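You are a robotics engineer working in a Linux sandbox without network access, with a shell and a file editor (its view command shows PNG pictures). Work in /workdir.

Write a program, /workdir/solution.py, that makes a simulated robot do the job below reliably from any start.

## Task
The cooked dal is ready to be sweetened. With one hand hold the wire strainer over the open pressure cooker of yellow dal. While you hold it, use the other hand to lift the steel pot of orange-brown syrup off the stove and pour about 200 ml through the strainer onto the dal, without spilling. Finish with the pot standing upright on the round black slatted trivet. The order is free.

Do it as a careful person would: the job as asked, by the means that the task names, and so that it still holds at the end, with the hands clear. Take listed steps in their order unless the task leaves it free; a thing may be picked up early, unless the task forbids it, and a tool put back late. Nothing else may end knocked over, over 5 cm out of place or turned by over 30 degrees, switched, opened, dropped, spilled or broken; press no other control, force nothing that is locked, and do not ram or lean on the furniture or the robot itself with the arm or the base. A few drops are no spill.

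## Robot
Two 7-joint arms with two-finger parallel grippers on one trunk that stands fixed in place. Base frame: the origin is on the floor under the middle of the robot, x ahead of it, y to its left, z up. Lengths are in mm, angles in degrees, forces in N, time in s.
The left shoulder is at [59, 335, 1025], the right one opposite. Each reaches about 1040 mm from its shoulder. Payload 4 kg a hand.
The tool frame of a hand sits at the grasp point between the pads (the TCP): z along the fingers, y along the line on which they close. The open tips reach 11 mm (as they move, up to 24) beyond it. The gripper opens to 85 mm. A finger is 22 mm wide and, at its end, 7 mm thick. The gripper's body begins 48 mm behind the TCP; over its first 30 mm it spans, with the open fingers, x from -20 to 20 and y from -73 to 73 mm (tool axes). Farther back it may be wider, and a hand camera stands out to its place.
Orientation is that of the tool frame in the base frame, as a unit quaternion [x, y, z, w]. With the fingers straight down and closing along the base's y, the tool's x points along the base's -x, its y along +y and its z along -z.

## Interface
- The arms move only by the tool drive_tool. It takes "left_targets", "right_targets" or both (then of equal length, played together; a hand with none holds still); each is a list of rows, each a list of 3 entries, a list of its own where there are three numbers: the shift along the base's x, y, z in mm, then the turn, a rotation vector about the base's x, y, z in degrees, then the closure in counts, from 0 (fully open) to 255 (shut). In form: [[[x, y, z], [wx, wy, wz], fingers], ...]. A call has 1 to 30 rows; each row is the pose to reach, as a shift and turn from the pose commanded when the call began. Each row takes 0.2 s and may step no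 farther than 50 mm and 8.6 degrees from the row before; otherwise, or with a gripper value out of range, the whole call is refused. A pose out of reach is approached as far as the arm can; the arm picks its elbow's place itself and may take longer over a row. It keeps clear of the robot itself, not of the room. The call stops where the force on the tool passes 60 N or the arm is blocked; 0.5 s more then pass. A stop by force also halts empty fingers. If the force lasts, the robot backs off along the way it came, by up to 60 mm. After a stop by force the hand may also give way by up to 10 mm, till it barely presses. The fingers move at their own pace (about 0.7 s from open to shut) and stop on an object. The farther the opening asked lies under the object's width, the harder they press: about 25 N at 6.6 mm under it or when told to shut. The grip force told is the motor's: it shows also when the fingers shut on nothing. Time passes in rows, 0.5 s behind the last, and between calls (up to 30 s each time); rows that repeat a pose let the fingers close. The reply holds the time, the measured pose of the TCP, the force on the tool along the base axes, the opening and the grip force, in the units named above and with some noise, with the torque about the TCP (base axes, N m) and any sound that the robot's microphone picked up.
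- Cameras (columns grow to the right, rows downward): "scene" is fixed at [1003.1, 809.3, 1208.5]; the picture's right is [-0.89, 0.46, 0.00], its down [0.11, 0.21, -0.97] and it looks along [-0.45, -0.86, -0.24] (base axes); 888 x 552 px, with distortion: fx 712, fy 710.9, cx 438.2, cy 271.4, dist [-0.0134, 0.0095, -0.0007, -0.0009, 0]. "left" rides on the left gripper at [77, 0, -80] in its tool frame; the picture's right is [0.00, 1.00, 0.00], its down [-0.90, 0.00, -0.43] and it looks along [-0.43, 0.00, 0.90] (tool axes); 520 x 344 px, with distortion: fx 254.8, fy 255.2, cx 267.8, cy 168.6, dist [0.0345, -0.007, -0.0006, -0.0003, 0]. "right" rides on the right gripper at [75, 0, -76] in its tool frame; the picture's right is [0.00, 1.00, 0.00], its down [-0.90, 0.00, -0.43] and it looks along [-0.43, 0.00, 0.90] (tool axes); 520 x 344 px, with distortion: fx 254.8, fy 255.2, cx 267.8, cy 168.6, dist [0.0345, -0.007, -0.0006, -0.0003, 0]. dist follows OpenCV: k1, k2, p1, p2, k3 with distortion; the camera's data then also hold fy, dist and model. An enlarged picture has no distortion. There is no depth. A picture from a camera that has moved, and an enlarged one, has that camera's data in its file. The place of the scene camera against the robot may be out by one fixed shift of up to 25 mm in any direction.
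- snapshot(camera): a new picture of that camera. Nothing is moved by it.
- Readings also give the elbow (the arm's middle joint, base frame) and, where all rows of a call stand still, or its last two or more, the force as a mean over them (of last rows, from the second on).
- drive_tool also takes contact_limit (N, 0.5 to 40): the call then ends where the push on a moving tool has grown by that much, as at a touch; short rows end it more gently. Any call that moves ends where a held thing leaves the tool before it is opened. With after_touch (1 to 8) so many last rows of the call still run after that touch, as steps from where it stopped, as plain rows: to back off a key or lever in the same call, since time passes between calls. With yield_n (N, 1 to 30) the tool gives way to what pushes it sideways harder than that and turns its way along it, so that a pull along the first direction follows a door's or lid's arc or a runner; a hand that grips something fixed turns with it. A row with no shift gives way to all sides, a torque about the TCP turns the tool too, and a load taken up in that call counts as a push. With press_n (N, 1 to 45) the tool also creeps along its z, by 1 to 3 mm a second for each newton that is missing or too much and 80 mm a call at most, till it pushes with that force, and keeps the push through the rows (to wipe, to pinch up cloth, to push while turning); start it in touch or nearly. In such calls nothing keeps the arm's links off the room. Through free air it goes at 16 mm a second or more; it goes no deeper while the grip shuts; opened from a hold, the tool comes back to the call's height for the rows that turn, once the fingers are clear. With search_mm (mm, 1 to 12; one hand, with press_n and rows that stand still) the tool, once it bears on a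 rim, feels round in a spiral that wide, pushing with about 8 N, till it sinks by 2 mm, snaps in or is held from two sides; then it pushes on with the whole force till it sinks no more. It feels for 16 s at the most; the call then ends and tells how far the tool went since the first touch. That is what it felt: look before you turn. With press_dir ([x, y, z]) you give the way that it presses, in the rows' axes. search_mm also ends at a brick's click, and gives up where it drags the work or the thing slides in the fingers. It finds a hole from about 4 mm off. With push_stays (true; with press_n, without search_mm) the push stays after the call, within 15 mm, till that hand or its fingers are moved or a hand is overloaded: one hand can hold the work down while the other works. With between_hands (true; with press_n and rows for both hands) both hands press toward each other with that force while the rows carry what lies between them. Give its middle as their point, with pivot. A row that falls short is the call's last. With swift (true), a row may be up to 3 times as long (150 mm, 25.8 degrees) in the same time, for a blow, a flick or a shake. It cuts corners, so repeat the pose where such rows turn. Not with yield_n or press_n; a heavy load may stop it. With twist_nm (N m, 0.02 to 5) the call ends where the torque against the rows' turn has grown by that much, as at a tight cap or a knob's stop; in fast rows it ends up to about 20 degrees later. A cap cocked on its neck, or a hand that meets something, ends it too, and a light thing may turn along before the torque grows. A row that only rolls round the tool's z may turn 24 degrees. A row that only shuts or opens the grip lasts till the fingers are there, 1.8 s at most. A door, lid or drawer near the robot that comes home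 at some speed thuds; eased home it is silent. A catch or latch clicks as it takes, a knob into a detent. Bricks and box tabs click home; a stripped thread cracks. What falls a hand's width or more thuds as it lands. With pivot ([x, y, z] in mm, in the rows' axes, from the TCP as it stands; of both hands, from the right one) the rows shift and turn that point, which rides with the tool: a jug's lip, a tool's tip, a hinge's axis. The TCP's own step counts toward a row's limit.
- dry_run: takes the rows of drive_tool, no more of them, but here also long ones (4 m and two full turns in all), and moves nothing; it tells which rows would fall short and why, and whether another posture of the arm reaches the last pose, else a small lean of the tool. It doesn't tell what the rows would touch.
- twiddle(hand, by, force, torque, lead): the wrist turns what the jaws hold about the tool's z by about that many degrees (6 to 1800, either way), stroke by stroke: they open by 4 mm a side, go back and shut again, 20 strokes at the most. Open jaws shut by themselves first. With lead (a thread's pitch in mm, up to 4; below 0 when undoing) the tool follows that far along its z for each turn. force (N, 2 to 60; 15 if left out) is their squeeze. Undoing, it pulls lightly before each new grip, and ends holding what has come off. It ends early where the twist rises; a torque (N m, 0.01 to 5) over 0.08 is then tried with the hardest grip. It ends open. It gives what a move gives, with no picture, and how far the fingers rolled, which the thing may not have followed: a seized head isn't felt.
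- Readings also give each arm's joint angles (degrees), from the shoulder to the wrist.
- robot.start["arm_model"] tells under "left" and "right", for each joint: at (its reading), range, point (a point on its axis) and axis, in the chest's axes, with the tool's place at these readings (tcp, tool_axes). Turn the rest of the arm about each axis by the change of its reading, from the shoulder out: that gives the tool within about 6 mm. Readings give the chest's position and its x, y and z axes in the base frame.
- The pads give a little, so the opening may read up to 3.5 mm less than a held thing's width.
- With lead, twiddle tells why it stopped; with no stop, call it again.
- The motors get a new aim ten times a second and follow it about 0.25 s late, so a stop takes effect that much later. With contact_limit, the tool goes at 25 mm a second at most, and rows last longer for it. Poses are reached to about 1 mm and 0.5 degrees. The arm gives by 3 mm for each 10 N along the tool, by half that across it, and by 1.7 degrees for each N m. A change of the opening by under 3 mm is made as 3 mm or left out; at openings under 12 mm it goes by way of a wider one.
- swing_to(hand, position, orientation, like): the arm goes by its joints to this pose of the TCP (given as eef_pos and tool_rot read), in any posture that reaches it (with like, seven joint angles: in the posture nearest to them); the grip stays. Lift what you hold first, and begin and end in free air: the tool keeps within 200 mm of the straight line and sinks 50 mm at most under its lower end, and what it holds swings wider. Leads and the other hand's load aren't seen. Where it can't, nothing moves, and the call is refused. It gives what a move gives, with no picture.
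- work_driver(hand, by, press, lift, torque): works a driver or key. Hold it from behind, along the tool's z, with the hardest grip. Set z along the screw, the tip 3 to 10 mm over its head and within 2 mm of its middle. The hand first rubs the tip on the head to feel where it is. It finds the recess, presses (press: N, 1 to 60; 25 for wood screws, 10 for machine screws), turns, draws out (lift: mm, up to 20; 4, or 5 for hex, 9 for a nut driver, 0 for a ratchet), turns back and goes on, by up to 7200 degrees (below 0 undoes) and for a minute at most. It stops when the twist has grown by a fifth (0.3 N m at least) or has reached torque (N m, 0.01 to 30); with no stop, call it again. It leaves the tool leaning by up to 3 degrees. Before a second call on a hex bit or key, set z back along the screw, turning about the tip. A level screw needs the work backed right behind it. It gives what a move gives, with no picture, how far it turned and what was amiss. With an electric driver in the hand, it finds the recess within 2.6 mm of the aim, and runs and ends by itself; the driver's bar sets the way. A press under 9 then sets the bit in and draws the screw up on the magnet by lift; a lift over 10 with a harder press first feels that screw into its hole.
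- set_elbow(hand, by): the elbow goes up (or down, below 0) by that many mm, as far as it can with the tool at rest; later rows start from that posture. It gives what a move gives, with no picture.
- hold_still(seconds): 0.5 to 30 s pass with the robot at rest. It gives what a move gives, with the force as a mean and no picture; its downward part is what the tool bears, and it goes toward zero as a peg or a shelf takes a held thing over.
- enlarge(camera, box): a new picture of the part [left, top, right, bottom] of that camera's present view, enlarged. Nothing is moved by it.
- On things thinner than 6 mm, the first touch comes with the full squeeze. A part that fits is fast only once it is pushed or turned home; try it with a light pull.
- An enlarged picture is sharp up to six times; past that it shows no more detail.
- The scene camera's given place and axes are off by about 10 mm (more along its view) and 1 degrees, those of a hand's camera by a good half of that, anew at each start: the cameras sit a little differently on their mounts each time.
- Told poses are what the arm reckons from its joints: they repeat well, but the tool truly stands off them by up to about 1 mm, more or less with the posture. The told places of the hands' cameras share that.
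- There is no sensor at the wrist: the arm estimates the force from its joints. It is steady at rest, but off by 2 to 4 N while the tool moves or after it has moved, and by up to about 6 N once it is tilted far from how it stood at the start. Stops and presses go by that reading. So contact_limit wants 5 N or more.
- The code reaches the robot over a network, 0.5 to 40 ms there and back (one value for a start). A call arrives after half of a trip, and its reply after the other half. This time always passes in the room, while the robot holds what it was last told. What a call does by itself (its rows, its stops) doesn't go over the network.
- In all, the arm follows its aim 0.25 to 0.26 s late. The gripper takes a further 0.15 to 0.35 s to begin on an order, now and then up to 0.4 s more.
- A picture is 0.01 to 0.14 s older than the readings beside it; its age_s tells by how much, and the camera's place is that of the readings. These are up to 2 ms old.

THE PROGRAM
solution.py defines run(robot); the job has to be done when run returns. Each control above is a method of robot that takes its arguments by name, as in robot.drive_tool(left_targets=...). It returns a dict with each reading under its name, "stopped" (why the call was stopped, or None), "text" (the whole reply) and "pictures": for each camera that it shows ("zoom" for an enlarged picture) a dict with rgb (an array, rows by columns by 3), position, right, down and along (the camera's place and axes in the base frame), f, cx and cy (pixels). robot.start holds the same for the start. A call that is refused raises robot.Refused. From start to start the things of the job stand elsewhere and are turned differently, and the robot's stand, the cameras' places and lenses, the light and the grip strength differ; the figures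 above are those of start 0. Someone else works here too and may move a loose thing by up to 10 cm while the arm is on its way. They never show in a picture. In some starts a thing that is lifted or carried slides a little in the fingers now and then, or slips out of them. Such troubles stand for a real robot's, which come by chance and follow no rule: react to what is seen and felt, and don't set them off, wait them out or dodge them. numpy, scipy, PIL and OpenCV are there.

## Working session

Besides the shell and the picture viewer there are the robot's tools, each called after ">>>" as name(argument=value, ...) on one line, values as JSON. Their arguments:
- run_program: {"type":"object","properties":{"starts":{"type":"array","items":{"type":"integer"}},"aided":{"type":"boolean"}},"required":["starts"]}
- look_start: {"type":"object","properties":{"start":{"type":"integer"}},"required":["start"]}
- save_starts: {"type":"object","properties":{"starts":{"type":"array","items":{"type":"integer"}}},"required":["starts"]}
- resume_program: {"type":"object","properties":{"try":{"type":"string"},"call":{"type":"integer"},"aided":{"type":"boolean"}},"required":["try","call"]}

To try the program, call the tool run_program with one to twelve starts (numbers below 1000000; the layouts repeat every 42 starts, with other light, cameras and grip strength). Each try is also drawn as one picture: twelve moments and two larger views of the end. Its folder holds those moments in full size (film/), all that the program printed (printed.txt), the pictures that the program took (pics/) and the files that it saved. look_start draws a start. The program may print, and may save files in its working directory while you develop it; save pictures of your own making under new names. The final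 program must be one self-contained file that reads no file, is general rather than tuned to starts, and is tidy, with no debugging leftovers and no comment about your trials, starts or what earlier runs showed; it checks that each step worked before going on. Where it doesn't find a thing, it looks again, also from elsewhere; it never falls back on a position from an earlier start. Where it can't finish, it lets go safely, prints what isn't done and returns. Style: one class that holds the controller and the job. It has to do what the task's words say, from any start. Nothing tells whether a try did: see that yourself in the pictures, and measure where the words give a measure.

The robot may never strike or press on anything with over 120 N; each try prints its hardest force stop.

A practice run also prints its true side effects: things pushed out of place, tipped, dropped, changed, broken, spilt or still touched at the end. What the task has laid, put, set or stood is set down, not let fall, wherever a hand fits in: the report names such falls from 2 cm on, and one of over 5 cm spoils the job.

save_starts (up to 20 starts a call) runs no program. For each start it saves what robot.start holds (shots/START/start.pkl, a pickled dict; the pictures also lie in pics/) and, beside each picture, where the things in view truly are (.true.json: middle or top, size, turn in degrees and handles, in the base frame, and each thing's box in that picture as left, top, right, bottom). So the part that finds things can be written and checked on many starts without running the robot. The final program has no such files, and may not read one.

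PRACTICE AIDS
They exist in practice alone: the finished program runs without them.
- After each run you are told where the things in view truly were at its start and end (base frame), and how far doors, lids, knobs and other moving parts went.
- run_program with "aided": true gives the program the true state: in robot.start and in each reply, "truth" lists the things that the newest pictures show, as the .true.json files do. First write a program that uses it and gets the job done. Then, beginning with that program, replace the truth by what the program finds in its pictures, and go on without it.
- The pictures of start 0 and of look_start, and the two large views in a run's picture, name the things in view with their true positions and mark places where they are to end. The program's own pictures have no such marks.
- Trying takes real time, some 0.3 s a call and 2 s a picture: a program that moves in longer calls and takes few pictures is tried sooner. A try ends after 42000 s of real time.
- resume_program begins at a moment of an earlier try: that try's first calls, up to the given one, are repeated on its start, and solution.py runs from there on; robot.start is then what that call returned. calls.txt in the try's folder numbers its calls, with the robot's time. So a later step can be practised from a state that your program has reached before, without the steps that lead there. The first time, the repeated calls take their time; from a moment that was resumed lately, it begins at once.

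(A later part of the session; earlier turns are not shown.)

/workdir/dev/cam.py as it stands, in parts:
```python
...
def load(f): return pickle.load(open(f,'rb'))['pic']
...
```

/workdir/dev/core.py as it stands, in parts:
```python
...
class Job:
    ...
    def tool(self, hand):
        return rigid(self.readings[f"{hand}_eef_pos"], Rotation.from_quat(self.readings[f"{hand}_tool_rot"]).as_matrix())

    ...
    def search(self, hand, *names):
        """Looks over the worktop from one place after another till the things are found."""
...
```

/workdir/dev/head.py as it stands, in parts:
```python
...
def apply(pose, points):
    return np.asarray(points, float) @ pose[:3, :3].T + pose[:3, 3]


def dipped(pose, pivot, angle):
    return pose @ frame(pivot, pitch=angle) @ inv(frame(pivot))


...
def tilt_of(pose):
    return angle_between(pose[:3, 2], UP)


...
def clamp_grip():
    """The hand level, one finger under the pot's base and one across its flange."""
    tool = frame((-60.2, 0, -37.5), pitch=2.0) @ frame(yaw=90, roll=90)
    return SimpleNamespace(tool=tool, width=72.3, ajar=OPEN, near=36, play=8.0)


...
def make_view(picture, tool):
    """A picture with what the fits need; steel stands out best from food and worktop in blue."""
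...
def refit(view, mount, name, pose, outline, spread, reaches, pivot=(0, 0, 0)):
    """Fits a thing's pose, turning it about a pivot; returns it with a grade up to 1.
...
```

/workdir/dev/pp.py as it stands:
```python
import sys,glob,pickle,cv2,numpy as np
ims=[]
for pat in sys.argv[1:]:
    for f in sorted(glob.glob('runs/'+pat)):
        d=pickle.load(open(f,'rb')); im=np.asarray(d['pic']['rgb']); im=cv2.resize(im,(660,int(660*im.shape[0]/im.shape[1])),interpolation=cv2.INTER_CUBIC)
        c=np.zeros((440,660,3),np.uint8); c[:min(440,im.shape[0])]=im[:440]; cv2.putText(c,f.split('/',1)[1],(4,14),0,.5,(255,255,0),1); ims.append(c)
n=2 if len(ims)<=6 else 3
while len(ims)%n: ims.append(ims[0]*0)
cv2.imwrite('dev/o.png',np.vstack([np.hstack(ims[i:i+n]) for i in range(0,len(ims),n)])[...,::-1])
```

View /workdir/dev/o.png

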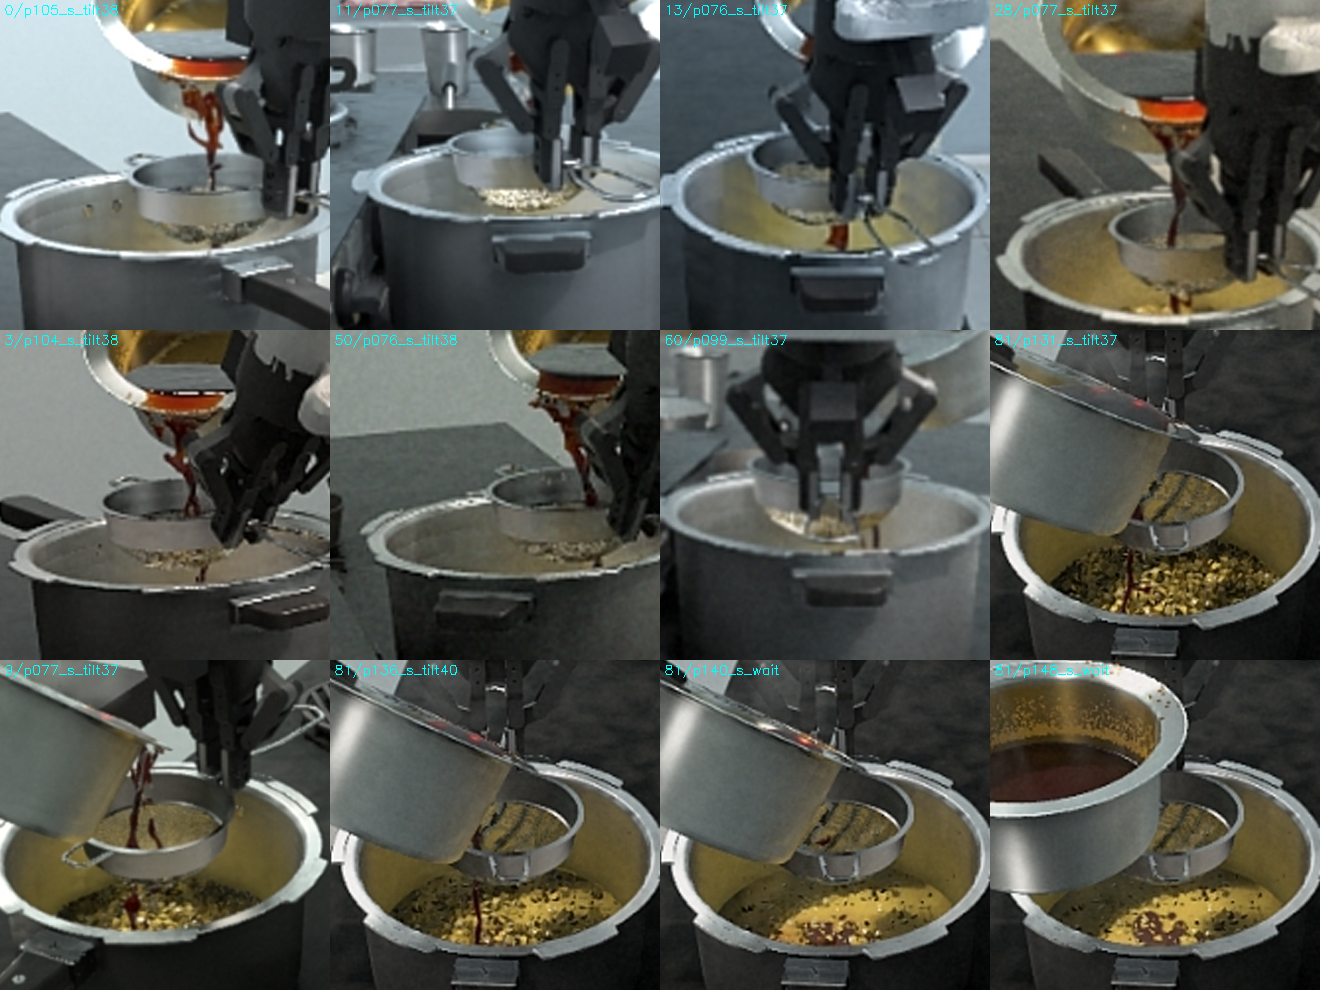

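```bash
cd /workdir && cat > dev/tw.py <<'E'
import sys,glob,pickle,re
exec(open('/workdir/dev/head.py').read())
for run in sorted(glob.glob(f'runs/{sys.argv[1]}_start*')):
    W={}; w0=None
    for l in open(run+'/trace.txt'):
        w=l.split(); m=re.search(r' w([0-9.]+) g([-0-9.]+)',l)
        if w[2]=='r' and m:
            W[int(w[0])]=float(m.group(1))
            if 'clamp_pot>take>set_fingers' in l: w0=(float(m.group(1)),float(m.group(2)))
            if 'clamp_pot>lift_off' in l and w[1]=='drive': w1=float(m.group(1))
    o=f'{run[-7:]} close {w0} lift {w1}:'
    for f in sorted(glob.glob(run+'/p*_r_*.pkl'))[:4]:
        d=pickle.load(open(f,'rb')); n=int(f.split('/p')[-1][:3]); w=W[max(k for k in W if k<=n)]
        t=[x for x in d['truth'] if x['name']=='steel pot'][0]; nom=d['tool']@inv(clamp_grip().tool)
        loc=apply(inv(nom),t['centre'])
        o+=f" | w{w} nom{tilt_of(nom):.1f} est{tilt_of(d['pot']):.1f} T{t['tilt']} h{np.diff(t['foot_top_z'])[0]:.0f}"
    print(o)
print(t)
E
python3 dev/tw.py 022; python3 - <<'E'
import re,glob,collections
c=collections.Counter()
for f in glob.glob('/workdir/runs/02[012]_*/trace.txt'):
    for l in open(f):
        m=re.search(r' w(7[0-9.]+) g',l)
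        if m: c[float(m.group(1))]+=1
print(sorted(c.items()))
E
```

```text
_start0 close (72.3, 23.6) lift 72.3: | w73.3 nom24.0 est25.7 T25 h152 | w73.3 nom36.4 est38.1 T37 h179 | w73.3 nom38.8 est40.5 T40 h184 | w73.3 nom38.8 est40.5 T40 h185
start11 close (72.0, 25.4) lift 72.0: | w72.8 nom24.6 est25.5 T26 h155 | w72.8 nom36.0 est36.8 T37 h183 | w72.8 nom39.1 est39.9 T40 h189 | w72.8 nom39.1 est39.9 T40 h189
start13 close (72.6, 18.7) lift 71.8: | w71.8 nom26.4 est25.6 T27 h156 | w71.8 nom38.0 est37.2 T38 h183 | w71.8 nom41.0 est40.1 T41 h189 | w72.6 nom40.8 est40.0 T41 h188
start28 close (72.0, 34.2) lift 72.0: | w71.7 nom26.7 est25.6 T25 h154 | w71.7 nom38.1 est37.1 T36 h181 | w71.7 nom40.9 est39.9 T39 h186 | w71.7 nom41.0 est40.0 T39 h186
_start3 close (72.6, 37.3) lift 71.8: | w71.8 nom27.2 est26.3 T26 h155 | w71.8 nom39.0 est38.2 T38 h181 | w71.8 nom41.8 est41.0 T41 h186 | w71.8 nom41.7 est40.8 T41 h186
start34 close (71.8, 18.6) lift 71.8:
start50 close (72.4, 25.2) lift 72.4: | w72.4 nom25.6 est25.8 T25 h149 | w72.4 nom37.5 est37.7 T37 h179 | w72.4 nom40.7 est40.9 T40 h183 | w72.4 nom40.6 est40.7 T40 h183
start60 close (72.4, 39.9) lift 72.4: | w69.5 nom25.8 est25.9 T20 h141 | w69.5 nom41.7 est36.9 T36 h178 | w69.5 nom45.3 est40.5 T40 h185 | w69.5 nom45.3 est40.5 T40 h185
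start81 close (72.0, 43.1) lift 72.0: | w70.5 nom28.7 est25.7 T24 h153 | w70.5 nom39.8 est36.7 T35 h178 | w70.5 nom43.0 est39.9 T39 h185 | w70.5 nom42.9 est39.8 T39 h184
_start9 close (72.6, 35.6) lift 71.8: | w71.8 nom26.5 est25.7 T25 h152 | w71.8 nom38.0 est37.2 T37 h179 | w71.8 nom40.7 est39.9 T40 h184 | w71.8 nom40.6 est39.7 T40 h183
{'name': 'steel pot', 'centre': [515.0, -247.0, 1031.0], 'size': [180.0, 180.0, 74.0], 'yaw': -24.0, 'tilt': 40, 'foot_top_z': [939.0, 1122.0]}
[(70.3, 5), (70.5, 10), (70.8, 4), (71.0, 1), (71.1, 24), (71.2, 3), (71.7, 13), (71.8, 73), (71.9, 14), (72.0, 70), (72.3, 21), (72.4, 39), (72.5, 15), (72.6, 8), (72.8, 60), (72.9, 18), (73.0, 10), (73.1, 11), (73.3, 33), (74.0, 1), (78.0, 1)]
```

```bash
cd /workdir && grep -E "TROUBLE|stra" runs/022_start34/log.txt | grep -v MARK | sed -n '16,44p' | sed -E 's/ r[0-9]+\]/]/; s/ d[0-9.]+mm \[[^]]*\]//; s/f>//g; s/yaw [-0-9]+ //' | cut -c1-150; for n in 0 3 81 60; do grep TROUBLE -B1 runs/022_start$n/log.txt | sed -E 's/ r[0-9]+\]/]/; s/ d[0-9.]+mm \[[^]]*\]//; s/f>//g' | cut -c1-130 | grep -v "^--"; done
```

```text
[124 t285] seat False q0.65 tip22.4 off0.8 w14.1 g20 | stra err [  1.2  -0.  -40.2] tilt 12.1/10
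[129 t300] TROUBLE clamp_pot>require_strainer the strainer has turned in the fingers
[135 t318] find | stra err [ 0.1  0.5 -1.5] tilt 0.0/0
[144 t334] cal | stra err [-0.4  0.2 -1.3] tilt 0.1/0
[148 t341] still True 0.84 | stra err [-0.1 -0.2 -1.1] tilt 0.1/0
[151 t345] still True 0.78 | stra err [ 0.6 -0.3 -1. ] tilt 0.1/0
[153 t349] TROUBLE take_strainer>lift_ofdrive>check_loads the strainer slipped out of the fingers
[157 t358] find | stra err [ 0.7  0.  -1.4] tilt 0.0/0
[166 t374] cal | stra err [ 0.4  0.4 -1.9] tilt 0.1/0
[170 t381] still True 0.86 | stra err [ 1.3 -1.2 -1.6] tilt 0.0/0
[173 t385] still True 0.79 | stra err [ 2.6 -1.9 -1.3] tilt 0.0/0
[176 t389] seat True q1.00 tip7.7 off0.2 w14.1 g20 | stra err [  2.7  -1.9 -27.8] tilt 7.8/7
[179 t395] TROUBLE take_strainer>lift_off the strainer did not follow the fingers
[184 t404] find | stra err [ 0.5  0.5 -2.6] tilt 0.0/0
[193 t420] cal | stra err [ 0.2 -0.1 -1.3] tilt 0.1/0
[197 t428] still True 0.85 | stra err [ 0.8 -0.6 -1.1] tilt 0.1/0
[200 t431] still True 0.79 | stra err [ 1.4 -0.6 -1.1] tilt 0.1/0
[203 t436] seat True q1.00 tip0.7 off0.2 w13.7 g20 | stra err [ 0.2  0.4 -2.5] tilt 0.9/0
[204 t438] TROUBLE clamp_pot>find_anew>stand_back>carry_strainer_over>carry_over>pass_by>move>drive>check_loads the strainer slipped out of the finger
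[221 t469] TROUBLE return_strainer>take_strainer>find_anew>find>find>search cannot find the strainer
[235 t493] TROUBLE return_strainer>take_strainer>find_anew>find>find>search cannot find the strainer
[242 t511] TROUBLE pinch_pot>take the pot is no longer where it was
[249 t523] TROUBLE pinch_pot>take the pot is no longer where it was
[256 t536] TROUBLE pinch_pot>take the pot is no longer where it was
[263 t549] TROUBLE pinch_pot>take the pot is no longer where it was
[270 t560] TROUBLE pinch_pot>take the pot is no longer where it was
[277 t572] TROUBLE pinch_pot>take the pot is no longer where it was
[284 t584] TROUBLE pinch_pot>take the pot is no longer where it was
[291 t595] TROUBLE pinch_pot>take the pot is no longer where it was
[43 t82] plan heading 60 handle 100
[44 t84] TROUBLE clamp_pot>make_way>lift_to>pass_by>move>drive>check_loads the strainer slipped out of the fingers
[42 t79] plan heading 40 handle 90
[43 t80] TROUBLE clamp_pot>make_way>lift_to>pass_by>move>drive>check_loads the strainer slipped out of the fingers
[129 t208] seat False q0.45 tip20.2 off0.9 w14.1 g39 | stra err [  0.1   0.6 -26.5] yaw -1 tilt 6.7/7
[135 t223] TROUBLE clear_hands>return_strainer>require_strainer the strainer has turned in the fingers
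[36 t66] still False 0.28 | stra err [ 12.5  54.1 -23.6] yaw 1 tilt 0.1/14
[36 t66] TROUBLE take_strainer>take the strainer is no longer where it was
[64 t124] seat False q0.53 tip1.0 off0.3 w14.0 g45 | stra err [  3.2 -15.5 -60.8] yaw 0 tilt 0.2/36
[70 t148] TROUBLE clamp_pot>require_strainer the strainer has turned in the fingers
[39 t70] still False 0.27 | stra err [-49.6 -61.4 -22.4] yaw 3 tilt 0.1/14
[40 t72] TROUBLE take_strainer>take the strainer was not between the fingers
[133 t214] find | stra err [  0.1  -8.3 -19.5] yaw -0 tilt 14.0/14
[133 t214] TROUBLE clear_hands>return_strainer the strainer does not lie as it did
```

```bash
cd /workdir && cat > dev/vp.py <<'E'
import sys,glob,pickle,re
exec(open('/workdir/dev/head.py').read())
import collections
R=collections.defaultdict(list)
for run in sorted(glob.glob(f'runs/022_start*')):
    o=run[-7:]; fs=sorted(glob.glob(run+'/p*_r_*.pkl'))[:4]
    if not fs: continue
    for sp in (0.2,1,3):
        e=[]
        for f in fs[1:]:
            d=pickle.load(open(f,'rb')); t=[x for x in d['truth'] if x['name']=='steel pot'][0]; v=make_view(d['pic'],d['tool'])
            p,g=refit(v,d['mount'],'pot',d['pot'],None,(6,6,2,1,sp,0),(7,3,2),clamp_grip().tool[:3,3]); e.append(tilt_of(p)-t['tilt'])
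        R[sp].append(np.mean(e)); o+=f' | {np.round(e,1)} q{g:.2f}'
    print(o)
for k,v in R.items(): print(k,np.mean(v).round(2),np.std(v).round(2))
E
python3 dev/vp.py; python3 dev/pp.py '022_start13/p*_r_tilt37.pkl' '022_start81/p*_r_tilt37.pkl'
```

```text
_start0 | [1.1 0.5 0.5] q0.89 | [0.9 0.2 0.3] q0.87 | [ 0.8 -0.3 -0.3] q0.91
start11 | [-0.2 -0.1 -0.1] q0.86 | [-0.3 -0.3 -0.3] q0.88 | [-0.9 -0.9 -1. ] q0.88
start13 | [-0.8 -0.9 -1. ] q0.93 | [-0.8 -1.  -1.1] q0.93 | [-0.7 -1.2 -1.3] q0.93
start28 | [1.  0.9 1. ] q0.87 | [0.8 0.6 0.7] q0.87 | [0.3 0.2 0.3] q0.94
_start3 | [ 0.2 -0.  -0.2] q0.81 | [ 0.1 -0.  -0.1] q0.83 | [-0.1 -0.2 -0.2] q0.83
start50 | [0.7 0.8 0.7] q0.80 | [0.4 0.6 0.5] q0.84 | [-0.2 -0.  -0.3] q0.88
start60 | [0.9 0.5 0.5] q0.98 | [0.7 0.3 0.3] q0.98 | [0.2 0.1 0. ] q0.96
start81 | [1.7 0.9 0.8] q0.94 | [1.3 0.5 0.5] q0.92 | [0.5 0.  0.1] q0.92
_start9 | [ 0.2 -0.1 -0.3] q0.96 | [ 0.1 -0.2 -0.4] q0.94 | [-0.1 -0.3 -0.6] q0.96
0.2 0.34 0.62
1 0.16 0.54
3 -0.22 0.45
```

View /workdir/dev/o.png

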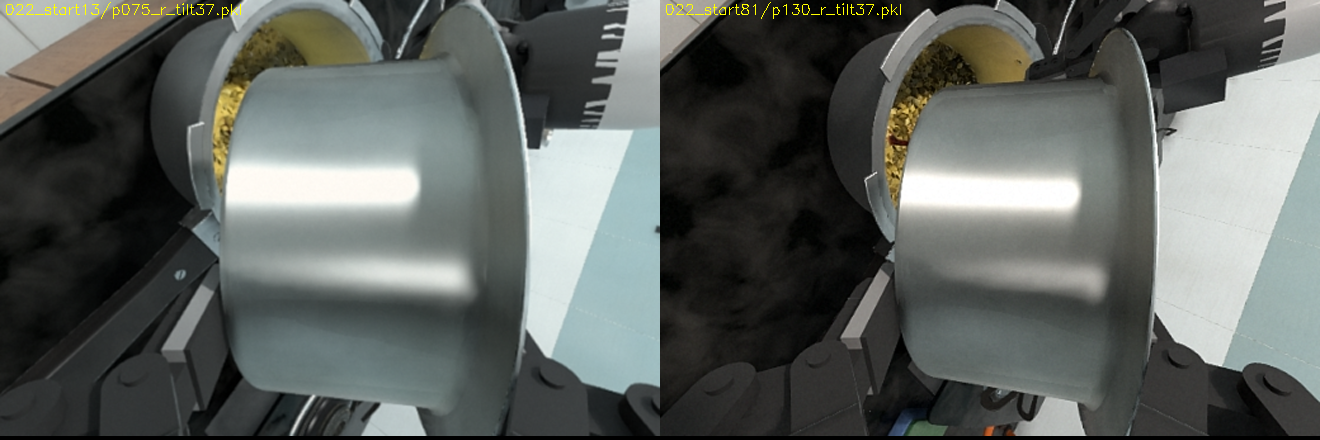

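```bash
cd /workdir && cat > dev/vp2.py <<'E'
import sys,glob,pickle,re
exec(open('/workdir/dev/head.py').read())
import collections
R=collections.defaultdict(list); G=clamp_grip().tool
for f in sorted(glob.glob('runs/02[012]_start*/v*_r_sits_well.pkl')+glob.glob('runs/020_start*/v*_r_check_seat.pkl')):
    d=pickle.load(open(f,'rb'))
    if not 60<d['width']<80: continue
    t=[x for x in d['truth'] if x['name']=='steel pot'][0]; v=make_view(d['pic'],d['tool']); guess=dipped(d['tool']@inv(G),G[:3,3],1.85*(d['width']-72.4)); o=''; bad=0
    for sp in (0.2,2,3,6):
        p,g=refit(v,d['mount'],'pot',guess,None,(6,6,2,1,sp,0),(7,3,2),G[:3,3]); e=tilt_of(p)-t['tilt']; R[sp,t['tilt']>10].append(e); o+=f' {e:.1f} q{g:.2f}'; bad|=abs(e)>1.3
    loc=apply(G@inv(d['tool']),t['centre'])+(0,0,37)
    if bad or (norm(loc[:2])>5 and 'line_up' in d['where']): print(f[5:-16],d['width'],t['tilt'],o,np.round(loc))
for k,v in sorted(R.items()): print(k,len(v),np.mean(v).round(2),np.std(v).round(2),np.abs(v).max().round(1))
E
python3 dev/vp2.py
```

```text
022_start13/v071 71.8 27  -1.7 q0.91 -0.9 q0.89 -0.8 q0.91 -0.7 q0.91 [ 2. -1. -0.]
022_start28/v059 71.7 2  -1.6 q0.75 -1.1 q0.71 -0.9 q0.75 -0.8 q0.77 [ 2. -3.  3.]
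022_start60/v081 72.4 2  -1.5 q0.88 -0.8 q0.92 -0.6 q0.92 -0.4 q0.92 [ 4. -0.  3.]
022_start60/v087 72.4 2  -1.4 q0.85 -0.9 q1.00 -0.7 q0.98 -0.5 q0.98 [ 4. -0.  3.]
022_start81/v167 70.5 2  -1.5 q0.90 -0.7 q0.94 -0.5 q0.94 -0.4 q0.94 [ 3. -3.  6.]
(0.2, False) 182 -0.09 0.57 1.6
(0.2, True) 33 0.12 0.6 1.7
(2, False) 182 -0.01 0.46 1.1
(2, True) 33 0.01 0.46 0.9
(3, False) 182 0.03 0.46 1.1
(3, True) 33 -0.02 0.45 1.1
(6, False) 182 0.07 0.46 1.1
(6, True) 33 -0.05 0.45 1.2
```

```bash
cd /workdir; ls; ls dev | head -100; wc -l dev/head.py dev/job.py solution.py
```

```text
dev
pics
runs
shots
solution.py
start0
a1.py
a2.py
a3.py
a4.py
base.py
c0.png
c12.png
c21.png
c3.png
c31.png
c33.png
c35.png
c8.png
cam.py
collect.py
core.py
core_v1.py
core_v2.py
e1.py
e2.py
e3.py
e4.py
e5.py
e6.py
e7.py
ed.py
g1.py
g2.py
g3.py
g4.py
g5.py
geo.py
head.py
head_v3.py
head_v4.py
head_v5.py
hooks.py
ik1.py
job.py
job_v3.py
job_v4.py
job_v5.py
k1.py
k2.py
k3.py
kin.py
l1.py
m0.png
m1.png
m2.png
m3.png
mk.py
mock.py
mont.py
o.png
o2.png
p1.py
p2.py
part_const.py
part_geo.py
part_see.py
pp.py
pz.py
r1.py
r10.py
r2.py
r3.py
r4.py
r5.py
r6.py
r7.py
r8.py
r9.py
raw.py
s1.py
s2.py
s3.py
s4.py
s5.py
show.py
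solution_v5.py
sweep.sh
t1.py
t2.py
t3.py
t4.py
t5.py
tab.py
tq.py
tr.sh
tw.py
vp.py
vp2.py
vt.py
   481 dev/head.py
   827 dev/job.py
  1312 solution.py
  2620 total
```

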